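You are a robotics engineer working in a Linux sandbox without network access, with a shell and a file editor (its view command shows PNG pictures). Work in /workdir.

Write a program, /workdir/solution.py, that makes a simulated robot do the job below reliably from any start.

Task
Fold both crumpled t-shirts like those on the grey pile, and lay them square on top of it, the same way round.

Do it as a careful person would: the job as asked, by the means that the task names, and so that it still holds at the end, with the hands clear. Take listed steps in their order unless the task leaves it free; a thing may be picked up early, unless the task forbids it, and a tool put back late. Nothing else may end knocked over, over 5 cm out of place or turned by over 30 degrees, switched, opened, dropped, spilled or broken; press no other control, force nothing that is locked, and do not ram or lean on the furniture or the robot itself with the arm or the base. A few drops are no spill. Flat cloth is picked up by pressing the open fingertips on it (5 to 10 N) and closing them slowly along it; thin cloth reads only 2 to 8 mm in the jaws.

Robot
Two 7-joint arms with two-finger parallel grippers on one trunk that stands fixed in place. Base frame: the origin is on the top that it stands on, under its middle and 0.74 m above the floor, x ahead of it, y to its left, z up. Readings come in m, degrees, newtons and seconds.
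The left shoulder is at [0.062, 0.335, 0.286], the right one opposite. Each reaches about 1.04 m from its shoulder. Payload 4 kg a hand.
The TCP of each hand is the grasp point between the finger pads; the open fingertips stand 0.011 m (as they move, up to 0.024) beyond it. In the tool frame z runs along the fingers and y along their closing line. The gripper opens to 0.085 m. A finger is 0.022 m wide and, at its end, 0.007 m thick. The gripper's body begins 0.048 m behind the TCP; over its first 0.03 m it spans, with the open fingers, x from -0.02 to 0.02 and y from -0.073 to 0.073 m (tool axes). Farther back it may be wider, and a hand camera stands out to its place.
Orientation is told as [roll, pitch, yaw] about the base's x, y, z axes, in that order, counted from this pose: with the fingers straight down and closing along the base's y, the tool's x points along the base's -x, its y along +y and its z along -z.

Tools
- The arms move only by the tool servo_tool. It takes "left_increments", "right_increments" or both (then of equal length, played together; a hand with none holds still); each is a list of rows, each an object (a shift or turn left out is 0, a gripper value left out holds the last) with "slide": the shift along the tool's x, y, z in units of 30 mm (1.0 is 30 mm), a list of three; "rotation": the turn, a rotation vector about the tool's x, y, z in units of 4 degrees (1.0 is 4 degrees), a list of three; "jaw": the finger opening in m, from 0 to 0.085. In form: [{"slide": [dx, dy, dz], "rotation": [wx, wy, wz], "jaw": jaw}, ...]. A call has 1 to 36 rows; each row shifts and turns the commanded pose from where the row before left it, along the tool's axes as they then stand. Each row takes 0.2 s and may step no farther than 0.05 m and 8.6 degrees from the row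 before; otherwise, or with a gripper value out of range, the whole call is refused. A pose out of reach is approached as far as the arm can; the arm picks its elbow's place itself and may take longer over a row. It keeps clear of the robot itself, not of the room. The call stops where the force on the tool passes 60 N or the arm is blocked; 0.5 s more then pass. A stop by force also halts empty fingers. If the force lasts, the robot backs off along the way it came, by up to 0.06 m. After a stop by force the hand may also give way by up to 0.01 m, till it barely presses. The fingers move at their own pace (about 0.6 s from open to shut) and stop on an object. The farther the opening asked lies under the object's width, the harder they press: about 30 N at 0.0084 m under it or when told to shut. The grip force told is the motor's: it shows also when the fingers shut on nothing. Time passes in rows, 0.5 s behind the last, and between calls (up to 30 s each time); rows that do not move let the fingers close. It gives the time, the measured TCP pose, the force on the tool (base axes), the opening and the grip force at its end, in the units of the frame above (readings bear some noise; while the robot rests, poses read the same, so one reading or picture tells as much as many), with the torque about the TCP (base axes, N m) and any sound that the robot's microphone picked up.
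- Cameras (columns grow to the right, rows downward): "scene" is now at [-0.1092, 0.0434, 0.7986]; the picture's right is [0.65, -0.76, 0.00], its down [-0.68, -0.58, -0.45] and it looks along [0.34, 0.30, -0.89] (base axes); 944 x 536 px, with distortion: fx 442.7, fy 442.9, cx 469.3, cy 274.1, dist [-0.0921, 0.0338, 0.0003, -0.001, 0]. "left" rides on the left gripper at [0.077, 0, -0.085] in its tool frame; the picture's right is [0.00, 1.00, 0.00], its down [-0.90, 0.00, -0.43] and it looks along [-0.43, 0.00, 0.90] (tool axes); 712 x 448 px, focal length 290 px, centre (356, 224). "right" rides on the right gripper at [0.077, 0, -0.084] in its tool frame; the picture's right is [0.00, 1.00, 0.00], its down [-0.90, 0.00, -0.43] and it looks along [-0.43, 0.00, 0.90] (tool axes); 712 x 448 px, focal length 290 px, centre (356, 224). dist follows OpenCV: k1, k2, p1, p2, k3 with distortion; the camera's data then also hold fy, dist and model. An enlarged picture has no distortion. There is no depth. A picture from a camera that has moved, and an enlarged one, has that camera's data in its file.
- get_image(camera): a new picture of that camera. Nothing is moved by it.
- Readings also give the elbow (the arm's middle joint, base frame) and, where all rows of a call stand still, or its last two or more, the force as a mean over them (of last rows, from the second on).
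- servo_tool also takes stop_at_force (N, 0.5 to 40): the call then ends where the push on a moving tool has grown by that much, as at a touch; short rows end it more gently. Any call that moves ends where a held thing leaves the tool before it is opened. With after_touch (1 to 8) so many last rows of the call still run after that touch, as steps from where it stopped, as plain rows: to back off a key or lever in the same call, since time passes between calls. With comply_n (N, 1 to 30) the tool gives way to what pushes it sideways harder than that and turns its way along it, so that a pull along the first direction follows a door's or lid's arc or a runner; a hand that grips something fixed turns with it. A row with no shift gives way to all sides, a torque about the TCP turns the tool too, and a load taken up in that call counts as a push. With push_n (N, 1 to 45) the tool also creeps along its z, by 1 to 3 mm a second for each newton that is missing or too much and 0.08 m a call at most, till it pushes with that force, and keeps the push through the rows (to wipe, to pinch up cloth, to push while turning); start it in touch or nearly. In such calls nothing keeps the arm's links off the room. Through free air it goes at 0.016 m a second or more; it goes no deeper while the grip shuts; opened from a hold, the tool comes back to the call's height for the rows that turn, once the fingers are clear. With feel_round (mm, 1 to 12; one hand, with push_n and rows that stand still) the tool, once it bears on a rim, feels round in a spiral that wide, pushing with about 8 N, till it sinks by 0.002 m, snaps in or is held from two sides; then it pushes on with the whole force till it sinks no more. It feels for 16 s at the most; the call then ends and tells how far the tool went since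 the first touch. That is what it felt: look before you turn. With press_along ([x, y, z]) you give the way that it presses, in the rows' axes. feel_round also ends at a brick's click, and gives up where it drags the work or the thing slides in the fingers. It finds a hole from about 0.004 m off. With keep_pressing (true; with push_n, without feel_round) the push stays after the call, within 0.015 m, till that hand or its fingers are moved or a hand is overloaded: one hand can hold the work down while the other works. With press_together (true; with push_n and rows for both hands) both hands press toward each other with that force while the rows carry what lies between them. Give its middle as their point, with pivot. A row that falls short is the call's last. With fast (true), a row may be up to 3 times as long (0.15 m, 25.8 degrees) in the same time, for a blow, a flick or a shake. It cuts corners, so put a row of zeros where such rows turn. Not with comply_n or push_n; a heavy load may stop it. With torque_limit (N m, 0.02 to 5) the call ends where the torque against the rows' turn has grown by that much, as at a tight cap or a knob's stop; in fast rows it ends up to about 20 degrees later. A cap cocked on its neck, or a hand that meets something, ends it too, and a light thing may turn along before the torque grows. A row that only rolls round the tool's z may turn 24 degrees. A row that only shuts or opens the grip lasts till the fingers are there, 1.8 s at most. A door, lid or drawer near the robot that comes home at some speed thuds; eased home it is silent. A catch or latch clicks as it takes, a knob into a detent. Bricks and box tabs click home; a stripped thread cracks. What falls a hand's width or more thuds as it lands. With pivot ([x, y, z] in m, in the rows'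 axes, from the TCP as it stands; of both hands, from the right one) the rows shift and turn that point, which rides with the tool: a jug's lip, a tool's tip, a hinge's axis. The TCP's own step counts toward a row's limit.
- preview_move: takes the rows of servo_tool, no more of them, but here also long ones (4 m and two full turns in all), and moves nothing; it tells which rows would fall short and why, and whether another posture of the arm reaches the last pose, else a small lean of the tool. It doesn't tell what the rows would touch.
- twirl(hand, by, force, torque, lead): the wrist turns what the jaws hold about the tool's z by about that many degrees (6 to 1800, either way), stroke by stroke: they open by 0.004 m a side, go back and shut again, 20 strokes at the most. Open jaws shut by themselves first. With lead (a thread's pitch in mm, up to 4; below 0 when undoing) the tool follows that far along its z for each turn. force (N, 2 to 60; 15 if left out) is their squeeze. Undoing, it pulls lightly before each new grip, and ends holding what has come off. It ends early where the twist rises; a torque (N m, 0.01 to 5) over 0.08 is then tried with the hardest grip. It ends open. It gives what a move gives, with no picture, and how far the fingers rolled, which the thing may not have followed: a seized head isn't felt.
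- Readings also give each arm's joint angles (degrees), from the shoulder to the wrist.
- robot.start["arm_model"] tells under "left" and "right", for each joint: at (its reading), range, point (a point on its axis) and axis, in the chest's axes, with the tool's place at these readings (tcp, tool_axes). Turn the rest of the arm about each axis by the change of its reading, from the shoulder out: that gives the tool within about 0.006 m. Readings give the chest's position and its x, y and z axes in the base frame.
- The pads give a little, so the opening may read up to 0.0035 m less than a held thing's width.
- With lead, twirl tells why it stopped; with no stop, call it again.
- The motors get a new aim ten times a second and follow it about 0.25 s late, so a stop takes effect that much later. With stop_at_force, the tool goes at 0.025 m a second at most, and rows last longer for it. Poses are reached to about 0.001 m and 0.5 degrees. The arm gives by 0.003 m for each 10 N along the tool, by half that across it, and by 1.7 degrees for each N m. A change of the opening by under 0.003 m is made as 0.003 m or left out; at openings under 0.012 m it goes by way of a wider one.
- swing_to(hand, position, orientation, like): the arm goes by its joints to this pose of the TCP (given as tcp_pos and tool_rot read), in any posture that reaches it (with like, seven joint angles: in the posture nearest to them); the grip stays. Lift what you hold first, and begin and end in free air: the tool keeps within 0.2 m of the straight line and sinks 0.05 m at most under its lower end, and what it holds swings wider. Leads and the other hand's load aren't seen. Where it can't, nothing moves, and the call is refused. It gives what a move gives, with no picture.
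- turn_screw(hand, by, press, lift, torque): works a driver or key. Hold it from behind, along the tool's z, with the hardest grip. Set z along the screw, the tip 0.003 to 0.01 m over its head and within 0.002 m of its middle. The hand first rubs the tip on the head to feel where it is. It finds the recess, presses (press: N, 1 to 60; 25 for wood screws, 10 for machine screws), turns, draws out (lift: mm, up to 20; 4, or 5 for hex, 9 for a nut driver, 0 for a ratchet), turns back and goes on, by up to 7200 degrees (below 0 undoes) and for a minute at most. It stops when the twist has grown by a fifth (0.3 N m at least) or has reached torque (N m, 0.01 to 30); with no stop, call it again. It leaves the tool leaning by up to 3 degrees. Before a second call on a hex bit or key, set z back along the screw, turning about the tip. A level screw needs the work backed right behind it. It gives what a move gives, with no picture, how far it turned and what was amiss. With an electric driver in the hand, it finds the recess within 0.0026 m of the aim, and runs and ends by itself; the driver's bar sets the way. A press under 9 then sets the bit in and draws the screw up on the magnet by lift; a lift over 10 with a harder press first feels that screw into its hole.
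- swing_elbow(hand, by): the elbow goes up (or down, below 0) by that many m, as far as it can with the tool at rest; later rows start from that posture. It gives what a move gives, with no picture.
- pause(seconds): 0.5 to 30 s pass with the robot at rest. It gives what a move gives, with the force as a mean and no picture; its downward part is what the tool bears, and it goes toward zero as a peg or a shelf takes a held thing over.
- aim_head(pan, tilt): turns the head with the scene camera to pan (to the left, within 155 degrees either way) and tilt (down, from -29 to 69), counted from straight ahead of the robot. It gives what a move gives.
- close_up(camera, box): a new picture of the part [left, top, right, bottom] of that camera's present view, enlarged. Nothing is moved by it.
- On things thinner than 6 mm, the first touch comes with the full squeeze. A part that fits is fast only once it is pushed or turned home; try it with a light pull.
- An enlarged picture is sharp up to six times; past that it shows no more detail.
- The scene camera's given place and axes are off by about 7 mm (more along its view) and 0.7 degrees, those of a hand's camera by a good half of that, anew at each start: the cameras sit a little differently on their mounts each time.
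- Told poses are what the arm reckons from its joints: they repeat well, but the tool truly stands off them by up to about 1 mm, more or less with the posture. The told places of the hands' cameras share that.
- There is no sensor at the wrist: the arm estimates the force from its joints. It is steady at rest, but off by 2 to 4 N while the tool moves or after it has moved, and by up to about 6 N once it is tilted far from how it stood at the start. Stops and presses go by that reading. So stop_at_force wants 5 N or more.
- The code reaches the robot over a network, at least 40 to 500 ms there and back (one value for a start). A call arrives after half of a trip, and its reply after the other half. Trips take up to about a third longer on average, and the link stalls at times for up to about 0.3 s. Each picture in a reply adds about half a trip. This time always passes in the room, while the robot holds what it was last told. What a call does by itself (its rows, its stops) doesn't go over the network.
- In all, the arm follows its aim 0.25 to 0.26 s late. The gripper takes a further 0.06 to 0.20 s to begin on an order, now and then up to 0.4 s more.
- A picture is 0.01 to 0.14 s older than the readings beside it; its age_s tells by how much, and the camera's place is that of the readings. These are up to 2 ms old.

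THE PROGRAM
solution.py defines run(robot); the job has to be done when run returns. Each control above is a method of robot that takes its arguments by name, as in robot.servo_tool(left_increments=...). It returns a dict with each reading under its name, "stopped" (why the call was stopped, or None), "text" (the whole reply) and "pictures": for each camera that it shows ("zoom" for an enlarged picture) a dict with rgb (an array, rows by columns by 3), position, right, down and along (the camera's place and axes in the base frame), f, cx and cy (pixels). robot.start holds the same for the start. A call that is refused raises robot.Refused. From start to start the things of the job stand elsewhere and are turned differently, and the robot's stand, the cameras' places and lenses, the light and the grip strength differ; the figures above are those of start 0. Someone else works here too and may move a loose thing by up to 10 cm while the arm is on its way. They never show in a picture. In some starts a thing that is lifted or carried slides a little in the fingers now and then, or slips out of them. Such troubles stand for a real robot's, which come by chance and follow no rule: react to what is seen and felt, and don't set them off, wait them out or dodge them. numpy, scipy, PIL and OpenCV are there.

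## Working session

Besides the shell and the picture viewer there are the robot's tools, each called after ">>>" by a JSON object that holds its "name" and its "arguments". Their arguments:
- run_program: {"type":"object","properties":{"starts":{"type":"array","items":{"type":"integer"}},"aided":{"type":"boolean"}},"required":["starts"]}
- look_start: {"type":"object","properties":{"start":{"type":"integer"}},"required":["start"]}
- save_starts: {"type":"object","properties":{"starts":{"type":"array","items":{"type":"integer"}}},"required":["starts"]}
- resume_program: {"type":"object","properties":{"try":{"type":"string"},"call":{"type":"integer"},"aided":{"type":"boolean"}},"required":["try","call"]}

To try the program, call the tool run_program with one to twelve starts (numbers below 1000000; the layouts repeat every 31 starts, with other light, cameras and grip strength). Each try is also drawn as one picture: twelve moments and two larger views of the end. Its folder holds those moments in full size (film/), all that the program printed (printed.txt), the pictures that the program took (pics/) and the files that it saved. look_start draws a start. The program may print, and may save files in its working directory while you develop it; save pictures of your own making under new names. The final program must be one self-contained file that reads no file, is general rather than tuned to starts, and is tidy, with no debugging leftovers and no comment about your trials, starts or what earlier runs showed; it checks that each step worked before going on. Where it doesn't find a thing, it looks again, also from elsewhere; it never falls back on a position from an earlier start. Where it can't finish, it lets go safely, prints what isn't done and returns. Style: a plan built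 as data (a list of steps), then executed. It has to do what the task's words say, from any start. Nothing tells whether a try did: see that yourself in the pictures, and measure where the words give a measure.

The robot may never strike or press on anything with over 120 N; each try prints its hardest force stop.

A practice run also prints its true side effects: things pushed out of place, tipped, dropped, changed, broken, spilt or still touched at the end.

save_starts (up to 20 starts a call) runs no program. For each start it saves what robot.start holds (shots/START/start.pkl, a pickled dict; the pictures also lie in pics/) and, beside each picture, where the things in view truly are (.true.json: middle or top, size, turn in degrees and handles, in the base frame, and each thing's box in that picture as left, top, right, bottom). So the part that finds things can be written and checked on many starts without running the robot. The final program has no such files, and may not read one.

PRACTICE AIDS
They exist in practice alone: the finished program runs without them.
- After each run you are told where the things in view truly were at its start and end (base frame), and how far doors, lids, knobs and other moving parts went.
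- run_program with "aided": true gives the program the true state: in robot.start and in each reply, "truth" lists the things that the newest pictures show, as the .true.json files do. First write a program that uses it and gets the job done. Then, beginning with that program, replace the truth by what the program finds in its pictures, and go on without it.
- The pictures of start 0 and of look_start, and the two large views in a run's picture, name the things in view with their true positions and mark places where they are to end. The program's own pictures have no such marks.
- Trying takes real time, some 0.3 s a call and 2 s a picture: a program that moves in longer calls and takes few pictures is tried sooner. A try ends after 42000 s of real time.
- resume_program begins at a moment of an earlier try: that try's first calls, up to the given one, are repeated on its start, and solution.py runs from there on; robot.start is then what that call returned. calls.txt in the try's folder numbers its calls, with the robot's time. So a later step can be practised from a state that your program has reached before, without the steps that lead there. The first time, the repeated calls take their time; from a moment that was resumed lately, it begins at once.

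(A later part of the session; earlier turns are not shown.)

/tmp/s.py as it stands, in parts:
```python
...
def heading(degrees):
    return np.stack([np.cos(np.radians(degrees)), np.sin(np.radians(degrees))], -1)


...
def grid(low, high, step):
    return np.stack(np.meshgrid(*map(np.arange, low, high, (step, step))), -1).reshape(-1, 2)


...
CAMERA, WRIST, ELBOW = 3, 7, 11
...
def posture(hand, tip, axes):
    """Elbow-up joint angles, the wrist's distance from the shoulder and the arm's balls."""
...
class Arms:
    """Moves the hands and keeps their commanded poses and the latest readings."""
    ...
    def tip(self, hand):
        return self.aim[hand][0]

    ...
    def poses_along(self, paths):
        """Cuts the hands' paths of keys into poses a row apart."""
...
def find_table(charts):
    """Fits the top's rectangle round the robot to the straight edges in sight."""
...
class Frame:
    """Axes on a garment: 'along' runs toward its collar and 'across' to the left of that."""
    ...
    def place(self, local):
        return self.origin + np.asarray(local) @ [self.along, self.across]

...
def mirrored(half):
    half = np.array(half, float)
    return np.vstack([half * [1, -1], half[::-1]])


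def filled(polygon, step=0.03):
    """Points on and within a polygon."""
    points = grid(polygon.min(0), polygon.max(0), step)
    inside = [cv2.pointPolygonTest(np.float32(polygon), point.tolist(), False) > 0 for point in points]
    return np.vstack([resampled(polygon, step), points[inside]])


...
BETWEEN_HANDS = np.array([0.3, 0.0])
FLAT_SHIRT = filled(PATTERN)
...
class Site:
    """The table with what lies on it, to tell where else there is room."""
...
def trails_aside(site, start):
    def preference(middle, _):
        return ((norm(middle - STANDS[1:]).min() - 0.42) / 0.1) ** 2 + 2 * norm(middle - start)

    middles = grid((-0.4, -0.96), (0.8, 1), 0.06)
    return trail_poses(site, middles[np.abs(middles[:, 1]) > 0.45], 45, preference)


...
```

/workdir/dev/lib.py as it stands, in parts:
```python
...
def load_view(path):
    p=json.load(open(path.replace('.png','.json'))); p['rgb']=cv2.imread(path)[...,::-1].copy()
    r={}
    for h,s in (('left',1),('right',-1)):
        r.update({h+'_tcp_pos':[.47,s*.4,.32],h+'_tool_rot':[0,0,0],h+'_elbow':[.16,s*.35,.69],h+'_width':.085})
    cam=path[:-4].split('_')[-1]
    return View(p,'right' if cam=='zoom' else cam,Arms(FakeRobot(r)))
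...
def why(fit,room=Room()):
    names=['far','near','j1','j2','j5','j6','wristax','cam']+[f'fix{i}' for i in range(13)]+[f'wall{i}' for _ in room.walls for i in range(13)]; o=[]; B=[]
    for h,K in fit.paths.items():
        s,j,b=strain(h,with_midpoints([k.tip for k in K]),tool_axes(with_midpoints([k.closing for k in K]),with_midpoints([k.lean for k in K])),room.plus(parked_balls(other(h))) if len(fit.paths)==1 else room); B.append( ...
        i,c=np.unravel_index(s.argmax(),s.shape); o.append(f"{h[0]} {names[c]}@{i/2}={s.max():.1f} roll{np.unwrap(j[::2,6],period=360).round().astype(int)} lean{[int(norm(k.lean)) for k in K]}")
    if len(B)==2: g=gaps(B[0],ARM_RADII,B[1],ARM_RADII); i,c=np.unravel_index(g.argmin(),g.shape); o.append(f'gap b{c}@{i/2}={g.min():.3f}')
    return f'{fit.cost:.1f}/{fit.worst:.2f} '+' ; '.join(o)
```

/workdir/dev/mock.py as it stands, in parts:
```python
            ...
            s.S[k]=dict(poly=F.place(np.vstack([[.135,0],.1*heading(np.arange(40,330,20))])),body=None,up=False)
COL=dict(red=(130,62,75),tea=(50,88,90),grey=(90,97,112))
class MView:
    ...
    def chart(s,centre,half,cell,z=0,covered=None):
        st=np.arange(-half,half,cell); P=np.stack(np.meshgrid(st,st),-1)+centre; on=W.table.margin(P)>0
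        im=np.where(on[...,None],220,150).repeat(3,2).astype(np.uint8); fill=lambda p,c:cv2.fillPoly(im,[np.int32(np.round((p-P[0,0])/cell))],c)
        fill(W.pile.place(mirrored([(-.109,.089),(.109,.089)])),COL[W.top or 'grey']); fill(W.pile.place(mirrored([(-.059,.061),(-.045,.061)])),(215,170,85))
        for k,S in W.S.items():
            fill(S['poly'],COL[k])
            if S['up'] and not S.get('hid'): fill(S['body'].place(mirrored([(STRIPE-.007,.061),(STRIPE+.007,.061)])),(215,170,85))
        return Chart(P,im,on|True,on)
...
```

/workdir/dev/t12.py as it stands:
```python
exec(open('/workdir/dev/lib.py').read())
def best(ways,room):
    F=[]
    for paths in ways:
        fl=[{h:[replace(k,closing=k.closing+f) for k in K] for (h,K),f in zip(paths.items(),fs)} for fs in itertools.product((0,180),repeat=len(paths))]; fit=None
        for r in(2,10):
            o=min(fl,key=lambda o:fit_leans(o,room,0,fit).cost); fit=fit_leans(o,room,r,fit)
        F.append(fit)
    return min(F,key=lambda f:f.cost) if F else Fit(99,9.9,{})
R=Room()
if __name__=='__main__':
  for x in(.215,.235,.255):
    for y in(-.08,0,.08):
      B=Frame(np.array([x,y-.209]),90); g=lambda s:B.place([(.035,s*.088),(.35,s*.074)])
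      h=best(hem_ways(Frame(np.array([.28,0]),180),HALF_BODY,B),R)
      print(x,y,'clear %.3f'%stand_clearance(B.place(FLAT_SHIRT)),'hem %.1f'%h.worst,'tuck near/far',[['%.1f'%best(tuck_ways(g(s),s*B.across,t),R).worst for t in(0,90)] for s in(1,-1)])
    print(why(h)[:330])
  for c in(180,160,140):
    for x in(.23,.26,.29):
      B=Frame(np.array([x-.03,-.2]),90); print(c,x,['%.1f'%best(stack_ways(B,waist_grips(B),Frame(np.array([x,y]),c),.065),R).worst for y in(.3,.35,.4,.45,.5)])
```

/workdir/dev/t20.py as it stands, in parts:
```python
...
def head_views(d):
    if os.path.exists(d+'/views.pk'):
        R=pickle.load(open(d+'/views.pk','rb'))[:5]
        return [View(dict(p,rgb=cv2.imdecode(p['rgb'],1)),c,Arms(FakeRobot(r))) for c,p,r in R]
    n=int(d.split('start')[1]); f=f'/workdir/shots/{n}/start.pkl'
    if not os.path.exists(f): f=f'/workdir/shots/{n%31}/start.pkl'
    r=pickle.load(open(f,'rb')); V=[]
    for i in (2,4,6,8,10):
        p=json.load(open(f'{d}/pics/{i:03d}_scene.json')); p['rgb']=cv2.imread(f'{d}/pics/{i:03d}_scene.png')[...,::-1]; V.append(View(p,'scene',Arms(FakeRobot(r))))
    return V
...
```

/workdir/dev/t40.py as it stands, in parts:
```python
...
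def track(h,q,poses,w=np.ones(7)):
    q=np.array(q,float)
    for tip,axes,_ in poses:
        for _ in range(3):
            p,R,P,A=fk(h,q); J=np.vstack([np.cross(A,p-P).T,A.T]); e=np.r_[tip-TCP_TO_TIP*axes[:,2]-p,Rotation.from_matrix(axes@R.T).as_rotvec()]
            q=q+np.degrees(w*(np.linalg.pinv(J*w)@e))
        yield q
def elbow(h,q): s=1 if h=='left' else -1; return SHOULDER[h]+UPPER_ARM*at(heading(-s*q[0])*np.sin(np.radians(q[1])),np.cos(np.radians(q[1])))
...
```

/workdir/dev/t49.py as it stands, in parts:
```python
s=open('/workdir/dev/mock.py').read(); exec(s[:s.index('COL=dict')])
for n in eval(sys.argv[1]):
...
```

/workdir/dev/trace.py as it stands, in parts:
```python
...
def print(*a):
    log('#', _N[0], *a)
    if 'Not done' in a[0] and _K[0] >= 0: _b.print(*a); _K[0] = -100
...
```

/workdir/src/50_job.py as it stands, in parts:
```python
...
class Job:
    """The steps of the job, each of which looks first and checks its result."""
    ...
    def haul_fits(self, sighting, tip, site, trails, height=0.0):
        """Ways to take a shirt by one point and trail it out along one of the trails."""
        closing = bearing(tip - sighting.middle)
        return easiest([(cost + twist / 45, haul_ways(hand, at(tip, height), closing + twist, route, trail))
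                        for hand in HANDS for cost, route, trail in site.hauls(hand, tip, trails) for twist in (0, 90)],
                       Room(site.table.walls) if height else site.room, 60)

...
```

>>> {"name": "run_program", "arguments": {"starts": [434,441,464,436,446,448,449,451,454,455,457,458]}}

```text
start 434: the program ran to its end; ended at 1574 s after 515 calls; force stops 0; side effects: none; picture: runs/048_start434/film.png
truly, at the start (base frame, m): red t-shirt middle [0.301, -0.028, 0.026], its own corners (two of the hem, then the upper outer ends) [[0.284, -0.02, 0.001], [0.316, -0.079, 0.001], [0.336, -0.116, 0.005], [0.238, 0.049, 0.001]], the middle of its top edge [0.297, -0.143, 0.001], 24% lying open; teal t-shirt middle [0.303, 0.621, 0.026], its own corners (two of the hem, then the upper outer ends) [[0.314, 0.605, 0.001], [0.316, 0.672, 0.001], [0.317, 0.715, 0.005], [0.319, 0.523, 0.001]], the middle of its top edge [0.364, 0.718, 0.001], 24% lying open
truly, at the end (base frame, m): red t-shirt middle [0.287, 0.93, 0.08], its own corners (two of the hem, then the upper outer ends) [[0.216, 0.878, 0.051], [0.222, 0.98, 0.069], [0.241, 0.897, 0.075], [0.235, 0.939, 0.07]], the middle of its top edge [0.177, 0.919, 0.045], 27% lying open; teal t-shirt middle [0.304, 0.928, 0.055], its own corners (two of the hem, then the upper outer ends) [[0.237, 0.869, 0.044], [0.244, 0.975, 0.048], [0.269, 0.94, 0.06], [0.276, 0.927, 0.058]], the middle of its top edge [0.193, 0.916, 0.044], 27% lying open

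start 441: the program ran to its end; ended at 1615 s after 505 calls; force stops 0; side effects: none; picture: runs/048_start441/film.png
truly, at the start (base frame, m): red t-shirt middle [0.172, -0.002, 0.026], its own corners (two of the hem, then the upper outer ends) [[0.153, 0.001, 0.001], [0.198, -0.048, 0.001], [0.227, -0.079, 0.005], [0.092, 0.057, 0.001]], the middle of its top edge [0.196, -0.114, 0.001], 24% lying open; teal t-shirt middle [0.091, 0.634, 0.026], its own corners (two of the hem, then the upper outer ends) [[0.109, 0.627, 0.001], [0.075, 0.685, 0.001], [0.053, 0.721, 0.005], [0.157, 0.56, 0.001]], the middle of its top edge [0.091, 0.749, 0.001], 24% lying open
truly, at the end (base frame, m): red t-shirt middle [0.114, 0.939, 0.078], its own corners (two of the hem, then the upper outer ends) [[0.044, 0.906, 0.06], [0.06, 1.001, 0.059], [0.045, 0.936, 0.046], [0.063, 0.96, 0.053]], the middle of its top edge [0.008, 0.931, 0.045], 28% lying open; teal t-shirt middle [0.144, 0.918, 0.056], its own corners (two of the hem, then the upper outer ends) [[0.048, 0.886, 0.043], [0.095, 0.953, 0.05], [0.087, 0.918, 0.051], [0.097, 0.873, 0.061]], the middle of its top edge [0.032, 0.921, 0.046], 26% lying open
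Setback in 'fold the sides of the first shirt under': the fingers did not catch the cloth

start 464: the program ran to its end; ended at 1911 s after 622 calls; force stops 0; side effects: none; picture: runs/048_start464/film.png
truly, at the start (base frame, m): red t-shirt middle [0.216, -0.677, 0.026], its own corners (two of the hem, then the upper outer ends) [[0.197, -0.678, 0.001], [0.251, -0.718, 0.001], [0.285, -0.743, 0.005], [0.127, -0.634, 0.001]], the middle of its top edge [0.261, -0.783, 0.001], 24% lying open; teal t-shirt middle [0.285, -0.056, 0.026], its own corners (two of the hem, then the upper outer ends) [[0.297, -0.07, 0.001], [0.297, -0.003, 0.001], [0.296, 0.039, 0.005], [0.305, -0.153, 0.001]], the middle of its top edge [0.343, 0.044, 0.001], 24% lying open
truly, at the end (base frame, m): red t-shirt middle [0.286, 0.226, 0.078], its own corners (two of the hem, then the upper outer ends) [[0.216, 0.188, 0.071], [0.212, 0.277, 0.063], [0.221, 0.196, 0.065], [0.231, 0.236, 0.076]], the middle of its top edge [0.177, 0.229, 0.043], 28% lying open; teal t-shirt middle [0.295, 0.223, 0.054], its own corners (two of the hem, then the upper outer ends) [[0.229, 0.184, 0.048], [0.232, 0.267, 0.053], [0.252, 0.23, 0.046], [0.242, 0.221, 0.042]], the middle of its top edge [0.183, 0.231, 0.044], 29% lying open; folded grey t-shirt middle [0.286, 0.223, 0.031], turned 91.0 degrees; folded grey t-shirt middle [0.286, 0.23, 0.01], turned 89.0 degrees
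Setback in 'spread the second shirt': the second shirt does not come to lie flat

start 436: the program ran to its end; ended at 1034 s after 326 calls; force stops 0; side effects: none; picture: runs/048_start436/film.png
truly, at the start (base frame, m): red t-shirt middle [0.297, -0.478, 0.026], its own corners (two of the hem, then the upper outer ends) [[0.281, -0.468, 0.001], [0.303, -0.531, 0.001], [0.317, -0.571, 0.005], [0.247, -0.393, 0.001]], the middle of its top edge [0.275, -0.591, 0.001], 24% lying open; teal t-shirt middle [0.326, 0.177, 0.026], its own corners (two of the hem, then the upper outer ends) [[0.334, 0.16, 0.001], [0.35, 0.225, 0.001], [0.36, 0.266, 0.005], [0.322, 0.079, 0.001]], the middle of its top edge [0.406, 0.26, 0.001], 24% lying open
truly, at the end (base frame, m): red t-shirt middle [0.339, 0.479, 0.076], its own corners (two of the hem, then the upper outer ends) [[0.27, 0.429, 0.065], [0.276, 0.532, 0.074], [0.265, 0.467, 0.074], [0.27, 0.449, 0.064]], the middle of its top edge [0.228, 0.47, 0.043], 30% lying open; teal t-shirt middle [0.349, 0.475, 0.054], its own corners (two of the hem, then the upper outer ends) [[0.271, 0.44, 0.047], [0.275, 0.523, 0.054], [0.303, 0.485, 0.064], [0.307, 0.481, 0.053]], the middle of its top edge [0.235, 0.469, 0.045], 26% lying open; folded grey t-shirt middle [0.331, 0.475, 0.031], turned 91.0 degrees; folded grey t-shirt middle [0.331, 0.483, 0.01], turned 89.0 degrees

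start 446: the program ran to its end; ended at 1260 s after 425 calls; force stops 0; side effects: none; picture: runs/048_start446/film.png
truly, at the start (base frame, m): red t-shirt middle [0.224, -0.011, 0.026], its own corners (two of the hem, then the upper outer ends) [[0.222, 0.008, 0.001], [0.185, -0.047, 0.001], [0.161, -0.082, 0.005], [0.262, 0.081, 0.001]], the middle of its top edge [0.12, -0.06, 0.001], 24% lying open; teal t-shirt middle [0.615, 0.413, 0.026], its own corners (two of the hem, then the upper outer ends) [[0.615, 0.394, 0.001], [0.658, 0.446, 0.001], [0.685, 0.478, 0.005], [0.568, 0.327, 0.001]], the middle of its top edge [0.724, 0.452, 0.001], 24% lying open
truly, at the end (base frame, m): red t-shirt middle [0.85, 0.575, 0.085], its own corners (two of the hem, then the upper outer ends) [[0.755, 0.589, 0.061], [0.834, 0.624, 0.07], [0.813, 0.617, 0.073], [0.85, 0.638, 0.073]], the middle of its top edge [0.762, 0.656, 0.06], 26% lying open; teal t-shirt middle [0.863, 0.571, 0.056], its own corners (two of the hem, then the upper outer ends) [[0.814, 0.577, 0.048], [0.848, 0.632, 0.056], [0.83, 0.605, 0.052], [0.813, 0.57, 0.057]], the middle of its top edge [0.784, 0.651, 0.048], 26% lying open

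start 448: the program ran to its end; ended at 1171 s after 376 calls; force stops 0; side effects: none; picture: runs/048_start448/film.png
truly, at the start (base frame, m): red t-shirt middle [0.295, 0.099, 0.026], its own corners (two of the hem, then the upper outer ends) [[0.28, 0.11, 0.001], [0.298, 0.046, 0.001], [0.31, 0.006, 0.005], [0.25, 0.187, 0.001]], the middle of its top edge [0.266, -0.012, 0.001], 24% lying open; teal t-shirt middle [0.378, 0.694, 0.026], its own corners (two of the hem, then the upper outer ends) [[0.39, 0.68, 0.001], [0.387, 0.747, 0.001], [0.385, 0.789, 0.005], [0.401, 0.598, 0.001]], the middle of its top edge [0.432, 0.796, 0.001], 24% lying open
truly, at the end (base frame, m): red t-shirt middle [0.335, 0.983, 0.079], its own corners (two of the hem, then the upper outer ends) [[0.266, 0.927, 0.075], [0.27, 1.023, 0.079], [0.264, 0.976, 0.064], [0.273, 0.971, 0.066]], the middle of its top edge [0.224, 0.983, 0.045], 29% lying open; teal t-shirt middle [0.343, 0.974, 0.055], its own corners (two of the hem, then the upper outer ends) [[0.282, 0.932, 0.05], [0.274, 1.017, 0.055], [0.304, 0.952, 0.055], [0.321, 0.92, 0.066]], the middle of its top edge [0.232, 0.972, 0.044], 25% lying open

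start 449: the program ran to its end; ended at 1003 s after 300 calls; force stops 0; side effects: pressed on utility wall tiles with the arm or base; picture: runs/048_start449/film.png
truly, at the start (base frame, m): red t-shirt middle [0.271, -0.025, 0.026], its own corners (two of the hem, then the upper outer ends) [[0.252, -0.025, 0.001], [0.303, -0.068, 0.001], [0.335, -0.095, 0.005], [0.184, 0.023, 0.001]], the middle of its top edge [0.309, -0.134, 0.001], 24% lying open; teal t-shirt middle [0.308, 0.588, 0.026], its own corners (two of the hem, then the upper outer ends) [[0.323, 0.576, 0.001], [0.307, 0.641, 0.001], [0.297, 0.682, 0.005], [0.35, 0.498, 0.001]], the middle of its top edge [0.341, 0.698, 0.001], 24% lying open; folded grey t-shirt middle [0.328, 0.875, 0.031], turned 91.0 degrees; folded grey t-shirt middle [0.329, 0.884, 0.01], turned 89.0 degrees
truly, at the end (base frame, m): red t-shirt middle [0.271, 0.005, 0.013], its own corners (two of the hem, then the upper outer ends) [[0.3, 0.037, 0.017], [0.297, 0.21, 0.002], [0.326, 0.212, 0.009], [0.241, -0.218, 0.002]], the middle of its top edge [0.289, 0.021, 0.029], 36% lying open; teal t-shirt middle [0.308, 0.588, 0.026], its own corners (two of the hem, then the upper outer ends) [[0.323, 0.576, 0.001], [0.307, 0.641, 0.001], [0.297, 0.682, 0.005], [0.35, 0.498, 0.001]], the middle of its top edge [0.341, 0.698, 0.001], 24% lying open
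om for the first shirt': stopped in row 11 (left hand): the arm was blocked (upper arm on something outside); the commanded pose is now the measured one
Setback in 'make room for the first shirt': stopped in row 11 (left hand): the arm was blocked (upper arm on something outside); the commanded pose is now the measured one
Setback in 'make room for the first shirt': stopped in row 12 (left hand): the arm was blocked (upper arm on something outside); the commanded pose is now the measured one
Setback in 'make room for the first shirt': stopped in row 13 (left hand): the arm was blocked (upper arm on something outside); the commanded pose is now the measured one
Setback in 'make room for the first shirt': stopped in row 14 (left hand): the arm was blocked (upper arm on something outside); the commanded pose is now the measured one
Setback in 'make room for the first shirt': stopped in row 12 (left hand): the arm was blocked (upper arm on something outside); the commanded pose is now the measured one
Setback in 'make room for the first shirt': stopped in row 12 (left hand): the arm was blocked (upper arm on something outside); the commanded pose is now the measured one
Setback in 'make room for the first shirt': stopped in row 12 (left hand): the arm was blocked (upper arm on something outside); the commanded pose is now the measured one
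Setback in 'make room for the first shirt': stopped in row 13 (left hand): the arm was blocked (upper arm on something outside); the commanded pose is now the measured one
Setback in 'make room for the first shirt': stopped in row 12 (left hand): the arm was blocked (upper arm on something outside); the commanded pose is now the measured one
Setback in 'make room for the first shirt': stopped in row 13 (left hand): the arm was blocked (upper arm on something outside); the commanded pose is now the measured one
Not done: make room for the first shirt
Not done: have the first shirt on the table
Not done: spread the first shirt
Not done: fold the sides of the first shirt under
Not done: have the pile within reach for the first shirt
Not done: lay the first shirt on the pile
Not done: check the first shirt on the pile
Not done: make room for the second shirt
Not done: have the second shirt on the table
Not done: spread the second shirt
Not done: fold the sides of the second shirt under
Not done: have the pile within reach for the second shirt
Not done: lay the second shirt on the pile
Not done: check the second shirt on the pile

start 451: the program ran to its end; ended at 1550 s after 522 calls; force stops 0; side effects: none; picture: runs/048_start451/film.png
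truly, at the start (base frame, m): red t-shirt middle [0.289, -0.335, 0.026], its own corners (two of the hem, then the upper outer ends) [[0.27, -0.332, 0.001], [0.315, -0.381, 0.001], [0.344, -0.412, 0.005], [0.208, -0.277, 0.001]], the middle of its top edge [0.313, -0.447, 0.001], 24% lying open; teal t-shirt middle [0.368, 0.257, 0.026], its own corners (two of the hem, then the upper outer ends) [[0.38, 0.242, 0.001], [0.378, 0.309, 0.001], [0.376, 0.351, 0.005], [0.39, 0.16, 0.001]], the middle of its top edge [0.423, 0.358, 0.001], 24% lying open
truly, at the end (base frame, m): red t-shirt middle [0.334, 0.574, 0.081], its own corners (two of the hem, then the upper outer ends) [[0.266, 0.547, 0.072], [0.265, 0.616, 0.077], [0.275, 0.602, 0.079], [0.273, 0.568, 0.078]], the middle of its top edge [0.223, 0.574, 0.047], 28% lying open; teal t-shirt middle [0.343, 0.571, 0.054], its own corners (two of the hem, then the upper outer ends) [[0.263, 0.522, 0.047], [0.264, 0.626, 0.048], [0.295, 0.56, 0.058], [0.303, 0.529, 0.051]], the middle of its top edge [0.226, 0.582, 0.043], 27% lying open; folded grey t-shirt middle [0.335, 0.573, 0.031], turned 91.0 degrees; folded grey t-shirt middle [0.335, 0.58, 0.01], turned 88.0 degrees

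start 454: the program ran to its end; ended at 1266 s after 424 calls; force stops 0; side effects: none; picture: runs/048_start454/film.png
truly, at the start (base frame, m): red t-shirt middle [0.31, -0.254, 0.026], its own corners (two of the hem, then the upper outer ends) [[0.291, -0.254, 0.001], [0.345, -0.295, 0.001], [0.378, -0.32, 0.005], [0.221, -0.21, 0.001]], the middle of its top edge [0.354, -0.36, 0.001], 24% lying open; teal t-shirt middle [0.371, 0.377, 0.026], its own corners (two of the hem, then the upper outer ends) [[0.385, 0.364, 0.001], [0.376, 0.431, 0.001], [0.371, 0.473, 0.005], [0.402, 0.284, 0.001]], the middle of its top edge [0.417, 0.483, 0.001], 24% lying open
truly, at the end (base frame, m): red t-shirt middle [0.336, 0.676, 0.079], its own corners (two of the hem, then the upper outer ends) [[0.263, 0.614, 0.054], [0.273, 0.722, 0.076], [0.273, 0.697, 0.076], [0.28, 0.679, 0.076]], the middle of its top edge [0.221, 0.679, 0.053], 27% lying open; teal t-shirt middle [0.345, 0.678, 0.054], its own corners (two of the hem, then the upper outer ends) [[0.283, 0.618, 0.047], [0.292, 0.721, 0.054], [0.288, 0.663, 0.043], [0.319, 0.634, 0.049]], the middle of its top edge [0.22, 0.677, 0.041], 29% lying open

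start 455: the program ran to its end; ended at 1363 s after 388 calls; force stops 0; side effects: none; picture: runs/048_start455/film.png
truly, at the start (base frame, m): red t-shirt middle [0.239, -0.262, 0.026], its own corners (two of the hem, then the upper outer ends) [[0.221, -0.256, 0.001], [0.258, -0.312, 0.001], [0.281, -0.347, 0.005], [0.17, -0.191, 0.001]], the middle of its top edge [0.244, -0.377, 0.001], 24% lying open; teal t-shirt middle [0.332, 0.307, 0.026], its own corners (two of the hem, then the upper outer ends) [[0.341, 0.291, 0.001], [0.353, 0.357, 0.001], [0.359, 0.398, 0.005], [0.335, 0.208, 0.001]], the middle of its top edge [0.406, 0.395, 0.001], 24% lying open
truly, at the end (base frame, m): red t-shirt middle [0.292, 0.628, 0.082], its own corners (two of the hem, then the upper outer ends) [[0.216, 0.596, 0.077], [0.229, 0.655, 0.084], [0.236, 0.604, 0.091], [0.251, 0.62, 0.079]], the middle of its top edge [0.181, 0.619, 0.051], 26% lying open; teal t-shirt middle [0.295, 0.625, 0.054], its own corners (two of the hem, then the upper outer ends) [[0.216, 0.589, 0.047], [0.232, 0.667, 0.051], [0.242, 0.637, 0.059], [0.24, 0.615, 0.058]], the middle of its top edge [0.187, 0.626, 0.044], 27% lying open

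start 457: the program ran to its end; ended at 1778 s after 566 calls; force stops 0; side effects: none; picture: runs/048_start457/film.png
truly, at the start (base frame, m): red t-shirt middle [0.291, -0.217, 0.026], its own corners (two of the hem, then the upper outer ends) [[0.273, -0.212, 0.001], [0.313, -0.265, 0.001], [0.34, -0.299, 0.005], [0.216, -0.152, 0.001]], the middle of its top edge [0.305, -0.331, 0.001], 24% lying open; teal t-shirt middle [0.348, 0.378, 0.026], its own corners (two of the hem, then the upper outer ends) [[0.366, 0.37, 0.001], [0.335, 0.429, 0.001], [0.315, 0.467, 0.005], [0.411, 0.301, 0.001]], the middle of its top edge [0.354, 0.493, 0.001], 24% lying open
truly, at the end (base frame, m): red t-shirt middle [0.34, 0.68, 0.08], its own corners (two of the hem, then the upper outer ends) [[0.269, 0.64, 0.062], [0.266, 0.723, 0.064], [0.293, 0.654, 0.087], [0.275, 0.641, 0.068]], the middle of its top edge [0.238, 0.689, 0.044], 27% lying open; teal t-shirt middle [0.354, 0.678, 0.056], its own corners (two of the hem, then the upper outer ends) [[0.282, 0.635, 0.043], [0.3, 0.708, 0.062], [0.318, 0.696, 0.065], [0.331, 0.678, 0.057]], the middle of its top edge [0.243, 0.685, 0.046], 25% lying open
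Setback in 'spread the second shirt': the arms find no way to make the move
Setback in 'spread the second shirt': the arms find no way to make the move

start 458: the program ran to its end; ended at 1342 s after 404 calls; force stops 0; side effects: none; picture: runs/048_start458/film.png
truly, at the start (base frame, m): red t-shirt middle [0.31, -0.334, 0.026], its own corners (two of the hem, then the upper outer ends) [[0.292, -0.329, 0.001], [0.329, -0.384, 0.001], [0.353, -0.419, 0.005], [0.24, -0.264, 0.001]], the middle of its top edge [0.317, -0.449, 0.001], 24% lying open; teal t-shirt middle [0.343, 0.3, 0.026], its own corners (two of the hem, then the upper outer ends) [[0.359, 0.29, 0.001], [0.336, 0.353, 0.001], [0.321, 0.393, 0.005], [0.395, 0.216, 0.001]], the middle of its top edge [0.364, 0.413, 0.001], 24% lying open
truly, at the end (base frame, m): red t-shirt middle [0.287, 0.626, 0.079], its own corners (two of the hem, then the upper outer ends) [[0.221, 0.598, 0.062], [0.218, 0.668, 0.071], [0.237, 0.634, 0.09], [0.225, 0.615, 0.073]], the middle of its top edge [0.165, 0.617, 0.061], 27% lying open; teal t-shirt middle [0.295, 0.629, 0.055], its own corners (two of the hem, then the upper outer ends) [[0.226, 0.58, 0.049], [0.23, 0.644, 0.046], [0.224, 0.613, 0.045], [0.244, 0.644, 0.053]], the middle of its top edge [0.181, 0.627, 0.046], 29% lying open
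Setback in 'spread the second shirt': the arms find no way to make the move
Setback in 'spread the second shirt': the arms find no way to make the move
```

```bash
cd /workdir; export OMP_NUM_THREADS=1; cp solution.py bak/solution_048.py; python3 dev/ev.py '048*' | sed 's/ strip.*//'; head -5 runs/048_start449/printed.txt | cut -c1-200; sed -n 1,75p runs/048_start449/calls.txt | awk '{printf "%s:%s:%s ",$1,$2,$4}'; ls runs/048_start449/pics | grep png | head -30 | tr '\n' ' '
```

```text
 434 t size 196x222 edges fold,collar   2  -6 sides   1   5 out   5   1 print   2 turn 6
 434 r size 185x217 edges fold,collar  -2  -7 sides  -1  -2 out   4   4 print   8 turn 4
     pile moved   0   2 turned -1
 436 t size 181x225 edges fold,collar   0  -4 sides  -2  -6 out   3   4 print   5 turn -0
 436 r size 198x224 edges fold,collar  -1  -3 sides  14  -4 out  11   4 print   4 turn -1
     pile moved   0   5 turned 0
 441 t size 198x224 edges fold,collar  -1  -1 sides  -5  12 out   4   7 print   6 turn 7
 441 r size 202x212 edges fold,collar  -1 -17 sides  12   2 out  12   3 print  11 turn 2
     pile moved -25  10 turned -6
 446 t size 188x221 edges fold,collar   3  -9 sides  -2   1 out   6   6 print   4 turn -1
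 446 r size 174x225 edges fold,collar   3  -6 sides -15   0 out   4   2 print   2 turn 5
     pile moved   1   0 turned -0
 448 t size 187x217 edges fold,collar  -6  -5 sides   2  -4 out   2   5 print  -3 turn 1
 448 r size 201x217 edges fold,collar  -4  -7 sides  16  -4 out   6   8 print  -8 turn -2
     pile moved  -1  -3 turned -1
     pile moved   0   0 turned -0
 451 r size 186x225 edges fold,collar -14  10 sides 171 -174 out   0   0 print -171 turn 2
     pile moved  12 -175 turned -1
 454 r size 193x212 edges fold,collar  -2  -4 sides -11  15 out  38   9 print  21 turn 1
     pile moved  -1  17 turned -1
 455 t size 183x220 edges fold,collar  -3  -5 sides  -3  -3 out   3   6 print   4 turn -2
 455 r size 178x214 edges fold,collar  -1 -13 sides  -6  -5 out   4   5 print   4 turn -1
     pile moved   5  -6 turned -1
 457 r size 186x209 edges fold,collar  -7 -13 sides   1  -4 out   5   9 print  -1 turn -3
     pile moved   8   1 turned -1
 458 t size 191x233 edges fold,collar  -1   0 sides  10  -2 out  10   3 print  -1 turn 0
 458 r size 178x216 edges fold,collar  -4  -9 sides  -6  -5 out   3   3 print   3 turn 2
     pile moved   3   4 turned -1
 464 t size 205x224 edges fold,collar  -6   2 sides   8  11 out   6  11 print   1 turn -3
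 464 r size 193x225 edges fold,collar  -6   1 sides   4   3 out  10   9 print   6 turn -2
     pile moved   4   1 turned -2
Setback in 'make room for the first shirt': stopped in row 16 (left hand): the arm was blocked (upper arm on something outside); the commanded pose is now the measured one
Setback in 'make room for the first shirt': stopped in row 14 (left hand): the arm was blocked (upper arm on something outside); the commanded pose is now the measured one
Setback in 'make room for the first shirt': stopped in row 13 (left hand): the arm was blocked (upper arm on something outside); the commanded pose is now the measured one
Setback in 'make room for the first shirt': stopped in row 11 (left hand): the arm was blocked (upper arm on something outside); the commanded pose is now the measured one
Setback in 'make room for the first shirt': stopped in row 11 (left hand): the arm was blocked (upper arm on something outside); the commanded pose is now the measured one
1:2.1:aim_head 2:2.3:get_image 3:6.6:aim_head 4:6.8:get_image 5:9.0:aim_head 6:9.2:get_image 7:11.7:aim_head 8:11.9:get_image 9:13.9:aim_head 10:14.1:get_image 11:22.3:swing_to 12:32.9:swing_to 13:33.1:get_image 14:39.1:swing_to 15:39.2:get_image 16:44.8:swing_to 17:45.0:get_image 18:56.8:swing_to 19:57.0:get_image 20:68.8:swing_to 21:68.9:get_image 22:75.0:swing_to 23:81.4:swing_to 24:81.6:get_image 25:93.3:swing_to 26:93.5:get_image 27:105.1:swing_to 28:105.3:get_image 29:111.8:swing_to 30:115.6:swing_to 31:115.8:get_image 32:152.0:swing_to 33:152.2:get_image 34:156.7:swing_to 35:158.2:servo_tool 36:162.2:swing_to 37:162.4:preview_move 38:162.7:get_image 39:164.3:servo_tool 40:168.2:servo_tool 41:176.8:servo_tool 42:179.7:servo_tool 43:184.8:servo_tool 44:186.0:servo_tool 45:194.1:servo_tool 46:198.8:servo_tool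 47:201.3:servo_tool 48:202.7:servo_tool 49:204.3:servo_tool 50:207.4:swing_to 51:207.6:get_image 52:212.6:swing_to 53:213.9:servo_tool 54:218.1:swing_to 55:218.3:preview_move 56:218.5:get_image 57:220.1:servo_tool 58:224.6:servo_tool 59:232.7:servo_tool 60:235.8:servo_tool 61:240.3:servo_tool 62:241.1:servo_tool 63:248.3:servo_tool 64:253.8:servo_tool 65:256.1:servo_tool 66:257.4:servo_tool 67:258.9:servo_tool 68:264.6:swing_to 69:264.8:get_image 70:270.2:swing_to 71:271.5:servo_tool 72:275.7:swing_to 73:275.9:preview_move 74:276.1:get_image 75:277.8:servo_tool 000_left.png 000_right.png 000_scene.png 002_scene.png 004_scene.png 006_scene.png 008_scene.png 010_scene.png 015_left.png 018_left.png 021_left.png 024_left.png 027_left.png 032_right.png 035_right.png 038_right.png 042_left.png 045_left.png 051_left.png 068_left.png 073_left.png 091_left.png 096_left.png 113_left.png 119_left.png 135_left.png 141_left.png 157_left.png 162_left.png 178_left.png 
```

View /workdir/dev/a.png

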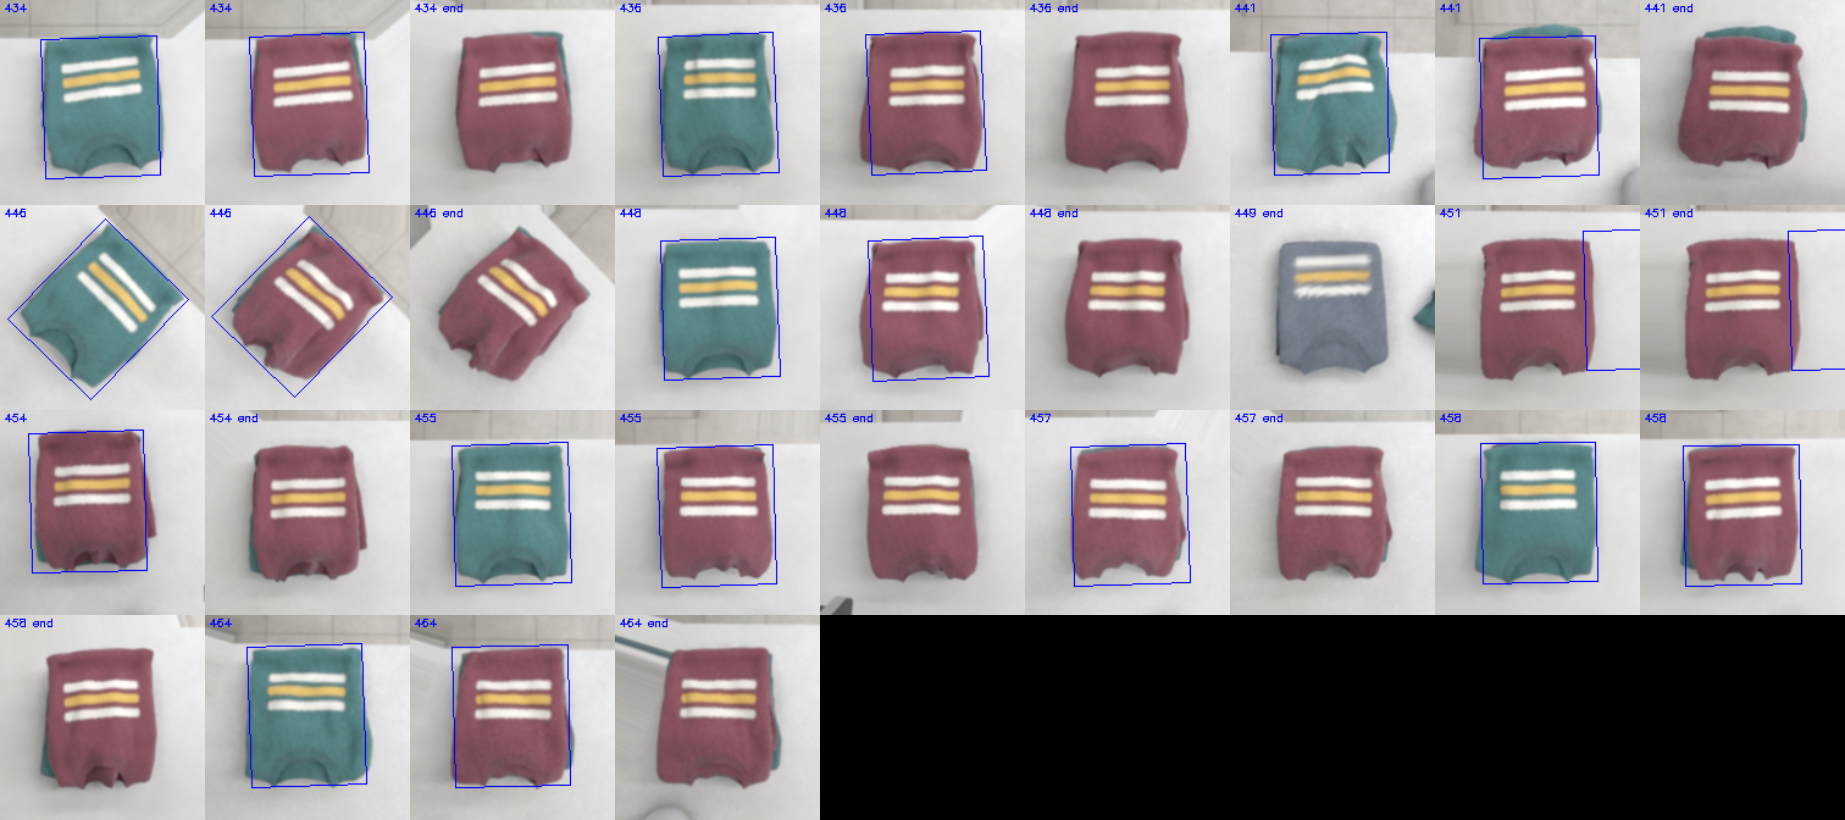

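View /workdir/runs/048_start449/film.png

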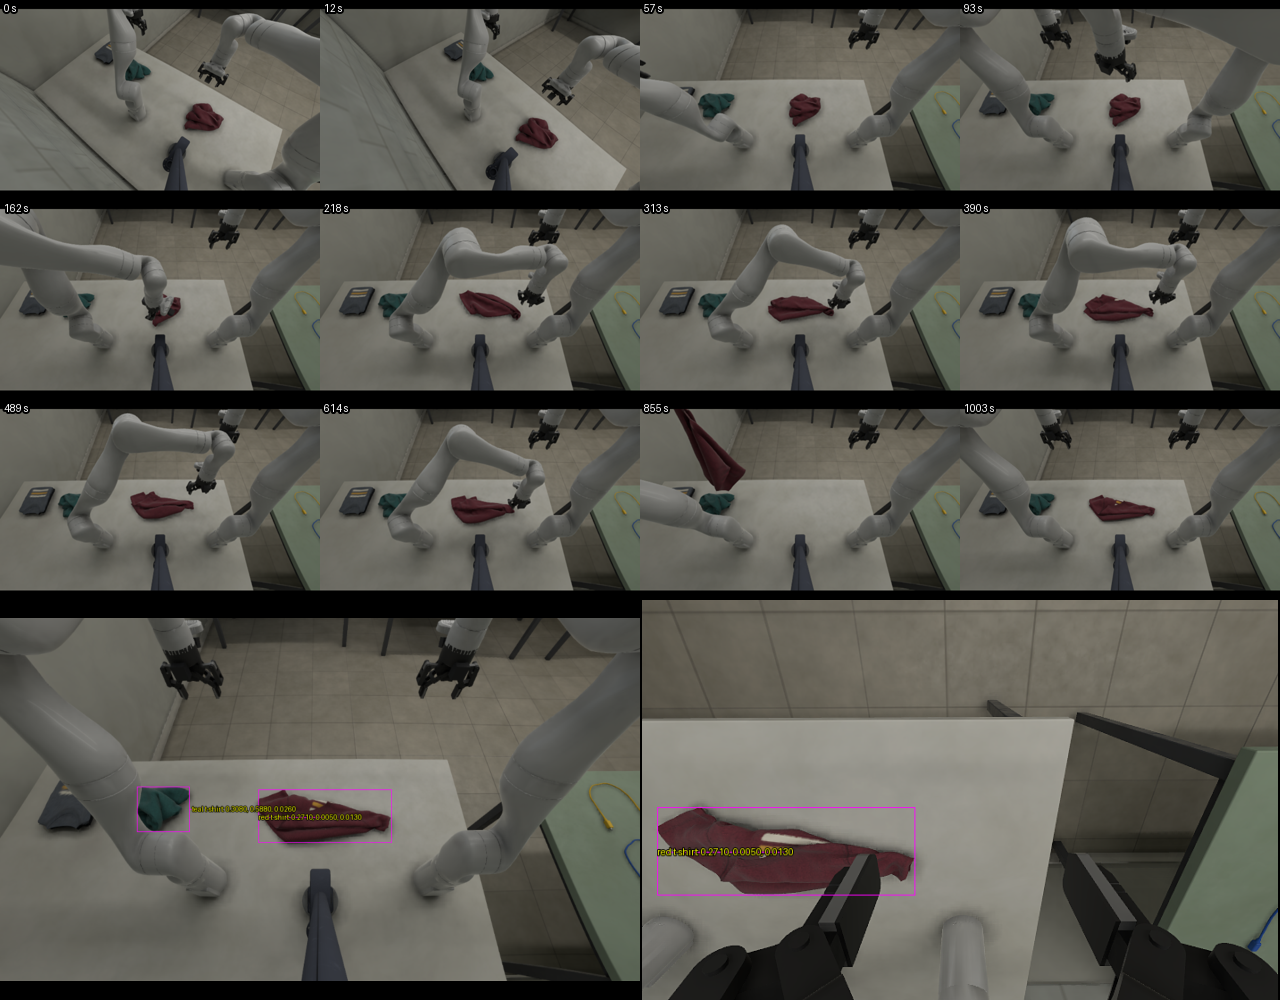

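```bash
cd /workdir && export OMP_NUM_THREADS=1; cat dev/t40.py | head -40 | cut -c1-220; cat > dev/t50.py <<'E'
s=open('/workdir/dev/mock.py').read(); exec(s[:s.index('COL=dict')])
d='/workdir/runs/048_start449/pics/'
ch=[load_view(d+f'{i:03d}_scene.png').chart((0,0),1.5,.005) for i in(2,4,6,8,10)]
T=find_table(ch); print(T,T.walls)
shape=filled(mirrored([(-.1145,.0945),(.1145,.0945)])); home=Frame(np.array([.328,.875]),181.)
reserved=[Frame(np.array([.33,-.15]),105).place(FLAT_SHIRT),BETWEEN_HANDS + grid((-0.2, -0.25), (0.2, 0.26), 0.05)]+[Frame(s,181).place(shape) for s in np.linspace(home.origin,(.33,.43),8)]
site=Site(T,[(np.array([.308,.588])+filled(.11*heading(np.arange(0,360,20))),.07),(home.place(shape),.05)],reserved)
class S: middle=np.array([.27,0.])
job=Job.__new__(Job); fits=job.haul_fits(S,np.array([.25,-.2]),site,trails_aside(site,S.middle))
pickle.dump((T,fits),open('/tmp/f449.pkl','wb')) if 0 else None
for f in fits[:2]:
    (h,K),=f.paths.items(); print(why(f,site.room)); print([k.tip.round(2).tolist() for k in K[-6:]])
    A=Arms.__new__(Arms); A.aim={h:(K[1].tip,K[1].axes)}; q=posture(h,*A.aim[h])[0]
    for part in (K[2:-4],K[-4:-1]):
        P=A.poses_along({h:part})[h]
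        for i,(p,q) in enumerate(zip(P,track(h,q,P))):
            if i%4==3: J,_,B=posture(h,p[0],p[1]); print(i+1,p[0],np.round(q).astype(int),'elbow',elbow(h,q),'planned',B[ELBOW],'j2 %.0f'%J[1])
        A.aim[h]=P[-1][:2]; print('--')
E
time python3 dev/t50.py
```

```text
exec(open('/workdir/dev/lib.py').read())
import re
AM=pickle.load(open('/workdir/shots/0/start.pkl','rb'))['arm_model']
def fk(h,q):
    M=AM[h]; R=np.eye(3); t=np.array([0,0,.2859]); P=[];A=[]
    for ax,pt,a0,a in zip(np.array(M['axis']),np.array(M['point']),M['at'],q):
        P.append(R@pt+t); A.append(R@ax); r=Rotation.from_rotvec(ax*np.radians(a-a0)).as_matrix(); t=t+R@(pt-r@pt); R=R@r
    return R@M['tcp']+t,R@np.array(M['tool_axes']).T,np.array(P),np.array(A)
def track(h,q,poses,w=np.ones(7)):
    q=np.array(q,float)
    for tip,axes,_ in poses:
        for _ in range(3):
            p,R,P,A=fk(h,q); J=np.vstack([np.cross(A,p-P).T,A.T]); e=np.r_[tip-TCP_TO_TIP*axes[:,2]-p,Rotation.from_matrix(axes@R.T).as_rotvec()]
            q=q+np.degrees(w*(np.linalg.pinv(J*w)@e))
        yield q
def elbow(h,q): s=1 if h=='left' else -1; return SHOULDER[h]+UPPER_ARM*at(heading(-s*q[0])*np.sin(np.radians(q[1])),np.cos(np.radians(q[1])))
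def pq(l): return [(np.array(p.split(),float),np.array(q.split(),float)) for p,q in re.findall(r'[lr]\d+: \[([^\]]*)\] F\[[^\]]*\] w\S+ q\[([^\]]*)\]',l)]
if __name__=='__main__':
 for d in [f for g in sys.argv[1:] for f in sorted(glob.glob('/workdir/runs/'+g))]:
    L=open(d+'/log.txt').read(); fs=sorted(glob.glob(d+'/s*.pkl'))
    for m in list(re.finditer(r'^# (\d+) r\d+ stack (\[\(.*)',L,re.M))[:3]:
        n=int(m[1]); Ss=[load_sight(g) for g in [g for g in fs if int(g[-8:-4])<=n][-2:]]; S=Ss[0]; B=S.body()
        G=Ss[1].d['truth'].get('top',Ss[1].d['truth']['fol']); P=Frame(np.array(G['centre'][:2]),G['yaw']+90)
        f=stack_fits(S.strip(B),P,.04 if Ss[1].d['key']=='fol' else .065,S.table)[0]
        ls=L[m.end():].split('\n'); i=next(i for i,l in enumerate(ls) if ' l14:' in l); a,b=pq(ls[i]),pq(ls[i+1])
        A=Arms.__new__(Arms); A.aim={h:(k[1].tip+.025*UP,k[1].axes) for h,k in f.paths.items()}; poses=A.poses_along({h:k[2:] for h,k in f.paths.items()})
        for j,h in enumerate(HANDS):
            Q=np.array(list(track(h,a[j][1],poses[h]))); k=norm(np.array([p[0] for p in poses[h]])-b[j][0]).argmin()
            print(d[-4:],n,h,k,b[j][1].astype(int),Q[k].round().astype(int),posture(h,*poses[h][k][:2])[0].round().astype(int),'max y %.2f'%max(elbow(h,q)[1] for q in Q),'%.2f'%max(posture(h,*p[:2])[2][11,1] for p in pos
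Table(normals=array([[ 1.   ,  0.001],
       [-0.001,  1.   ],
       [-1.   , -0.001],
       [ 0.001, -1.   ]]), offsets=array([0.525, 1.1  , 0.275, 0.5  ])) [(array([-0.001,  1.   ]), np.float64(1.130000000000001)), (array([-1.   , -0.001]), np.float64(0.3049999999999997)), (array([ 0.001, -1.   ]), np.float64(0.5299999999999991))]
16.5/0.72 l wristax@9.5=0.7 roll[-66 -67 -67 -67 -64 -62 -57 -50 -42 -34 -25 -17 -13 -10 -10  -1 -19 -21] lean[1, 1, 7, 33, 26, 24, 21, 21, 20, 20, 20, 24, 28, 31, 31, 17, 22, 19]
[[0.0, 0.82, 0.6], [-0.1, 0.93, 0.54], [-0.1, 0.93, 0.52], [-0.1, 0.45, 0.06], [-0.1, 0.35, 0.01], [-0.1, 0.35, 0.17]]
4 [ 0.25  -0.2    0.166] [ 71  36   0  78   2  61 -67] elbow [0.139 0.096 0.627] planned [0.139 0.095 0.627] j2 36
8 [ 0.25  -0.2    0.335] [ 73  24   0  68   4  74 -67] elbow [0.111 0.166 0.671] planned [0.111 0.166 0.67 ] j2 24
12 [ 0.25  -0.2    0.504] [ 75  17   1  52   7  85 -68] elbow [0.091 0.211 0.689] planned [0.092 0.21  0.688] j2 17
16 [ 0.269 -0.113  0.596] [ 72  12   3  41   8 100 -65] elbow [0.086 0.248 0.698] planned [0.088 0.248 0.698] j2 12
20 [0.308 0.061 0.6  ] [ 64  -2   8  53  10 106 -62] elbow [0.054 0.342 0.707] planned [0.054 0.339 0.707] j2 -2
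24 [0.348 0.23  0.6  ] [ 56  -7  18  56  16 112 -59] elbow [0.03  0.374 0.704] planned [0.021 0.354 0.704] j2 -6
28 [0.36  0.383 0.6  ] [ 47  -9  32  56  20 113 -53] elbow [0.014 0.378 0.702] planned [0.015 0.329 0.705] j2 -6
32 [0.3   0.526 0.6  ] [ 39 -13  46  55  24 115 -50] elbow [-0.011  0.388  0.697] planned [0.027 0.307 0.705] j2 -5
36 [0.184 0.629 0.6  ] [ 31 -20  49  55  35 117 -50] elbow [-0.062  0.405  0.682] planned [0.047 0.297 0.706] j2 -5
40 [0.081 0.738 0.6  ] [ 33 -24  64  50  45 113 -44] elbow [-0.085  0.425  0.67 ] planned [0.06  0.351 0.706] j2 3
44 [-0.023  0.848  0.584] [ 41 -31  78  42  56 107 -36] elbow [-0.104  0.474  0.646] planned [0.037 0.434 0.693] j2 15
--
4 [-0.1    0.834  0.428] [ 22 -41  75  71  54  93 -50] elbow [-0.199  0.433  0.602] planned [0.026 0.418 0.696] j2 13
8 [-0.1    0.706  0.305] [  4 -47  70  98  47  88 -63] elbow [-0.246  0.354  0.575] planned [0.036 0.375 0.704] j2 7
12 [-0.1    0.578  0.183] [ -7 -55  74 119  46  83 -71] elbow [-0.281  0.288  0.529] planned [0.017 0.383 0.701] j2 9
16 [-0.1   0.45  0.06] [-16 -67  90 134  56  78 -76] elbow [-0.312  0.226  0.453] planned [-0.08   0.437  0.668] j2 25
--
17.5/0.71 l wristax@9.5=0.7 roll[-66 -67 -67 -67 -64 -62 -57 -50 -43 -35 -26 -19 -15 -12 -11  11 -13 -14] lean[1, 1, 7, 33, 26, 24, 21, 21, 20, 20, 20, 24, 28, 31, 30, 25, 32, 29]
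[[0.05, 0.82, 0.6], [-0.04, 0.93, 0.55], [-0.04, 0.93, 0.52], [-0.04, 0.45, 0.06], [-0.04, 0.35, 0.01], [-0.04, 0.35, 0.17]]
4 [ 0.25  -0.2    0.166] [ 71  36   0  78   2  61 -67] elbow [0.139 0.096 0.627] planned [0.139 0.095 0.627] j2 36
8 [ 0.25  -0.2    0.335] [ 73  24   0  68   4  74 -67] elbow [0.111 0.167 0.671] planned [0.111 0.166 0.67 ] j2 24
12 [ 0.25  -0.2    0.504] [ 75  17   1  52   7  85 -68] elbow [0.091 0.211 0.689] planned [0.092 0.211 0.688] j2 17
16 [ 0.269 -0.114  0.596] [ 72  12   3  41   8 100 -65] elbow [0.086 0.247 0.698] planned [0.089 0.247 0.698] j2 12
20 [0.306 0.057 0.6  ] [ 65  -2   8  53  10 105 -62] elbow [0.055 0.341 0.707] planned [0.054 0.338 0.707] j2 -1
24 [0.345 0.222 0.6  ] [ 56  -7  18  56  16 112 -59] elbow [0.031 0.374 0.704] planned [0.021 0.354 0.705] j2 -6
28 [0.363 0.37  0.6  ] [ 47  -9  32  56  19 113 -54] elbow [0.016 0.378 0.702] planned [0.015 0.331 0.705] j2 -6
32 [0.311 0.511 0.6  ] [ 40 -12  45  55  23 115 -50] elbow [-0.008  0.387  0.698] planned [0.026 0.309 0.705] j2 -5
36 [0.206 0.618 0.6  ] [ 33 -19  50  55  32 116 -50] elbow [-0.054  0.404  0.684] planned [0.045 0.298 0.706] j2 -5
40 [0.117 0.732 0.6  ] [ 36 -23  65  51  41 112 -44] elbow [-0.072  0.425  0.674] planned [0.062 0.349 0.707] j2 3
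44 [0.027 0.845 0.587] [ 45 -30  81  42  52 107 -37] elbow [-0.086  0.478  0.652] planned [0.047 0.431 0.694] j2 14
--
4 [-0.04   0.834  0.428] [ 24 -40  76  72  48  91 -50] elbow [-0.185  0.441  0.61 ] planned [0.035 0.413 0.698] j2 12
8 [-0.04   0.706  0.305] [  7 -46  70  99  40  86 -61] elbow [-0.241  0.369  0.578] planned [0.04  0.373 0.704] j2 6
12 [-0.04   0.578  0.183] [ -3 -56  74 120  39  79 -67] elbow [-0.286  0.309  0.524] planned [0.019 0.388 0.701] j2 10
16 [-0.04  0.45  0.06] [-11 -69  92 136  50  75 -69] elbow [-0.325  0.253  0.438] planned [-0.087  0.457  0.66 ] j2 27
20 [-0.04   0.35   0.012] [-24 -71 109 141  58  72 -83] elbow [-0.306  0.171  0.42 ] planned [-0.187  0.442  0.608] j2 40
--
real	0m3.263s
user	0m3.170s
sys	0m0.100s
```

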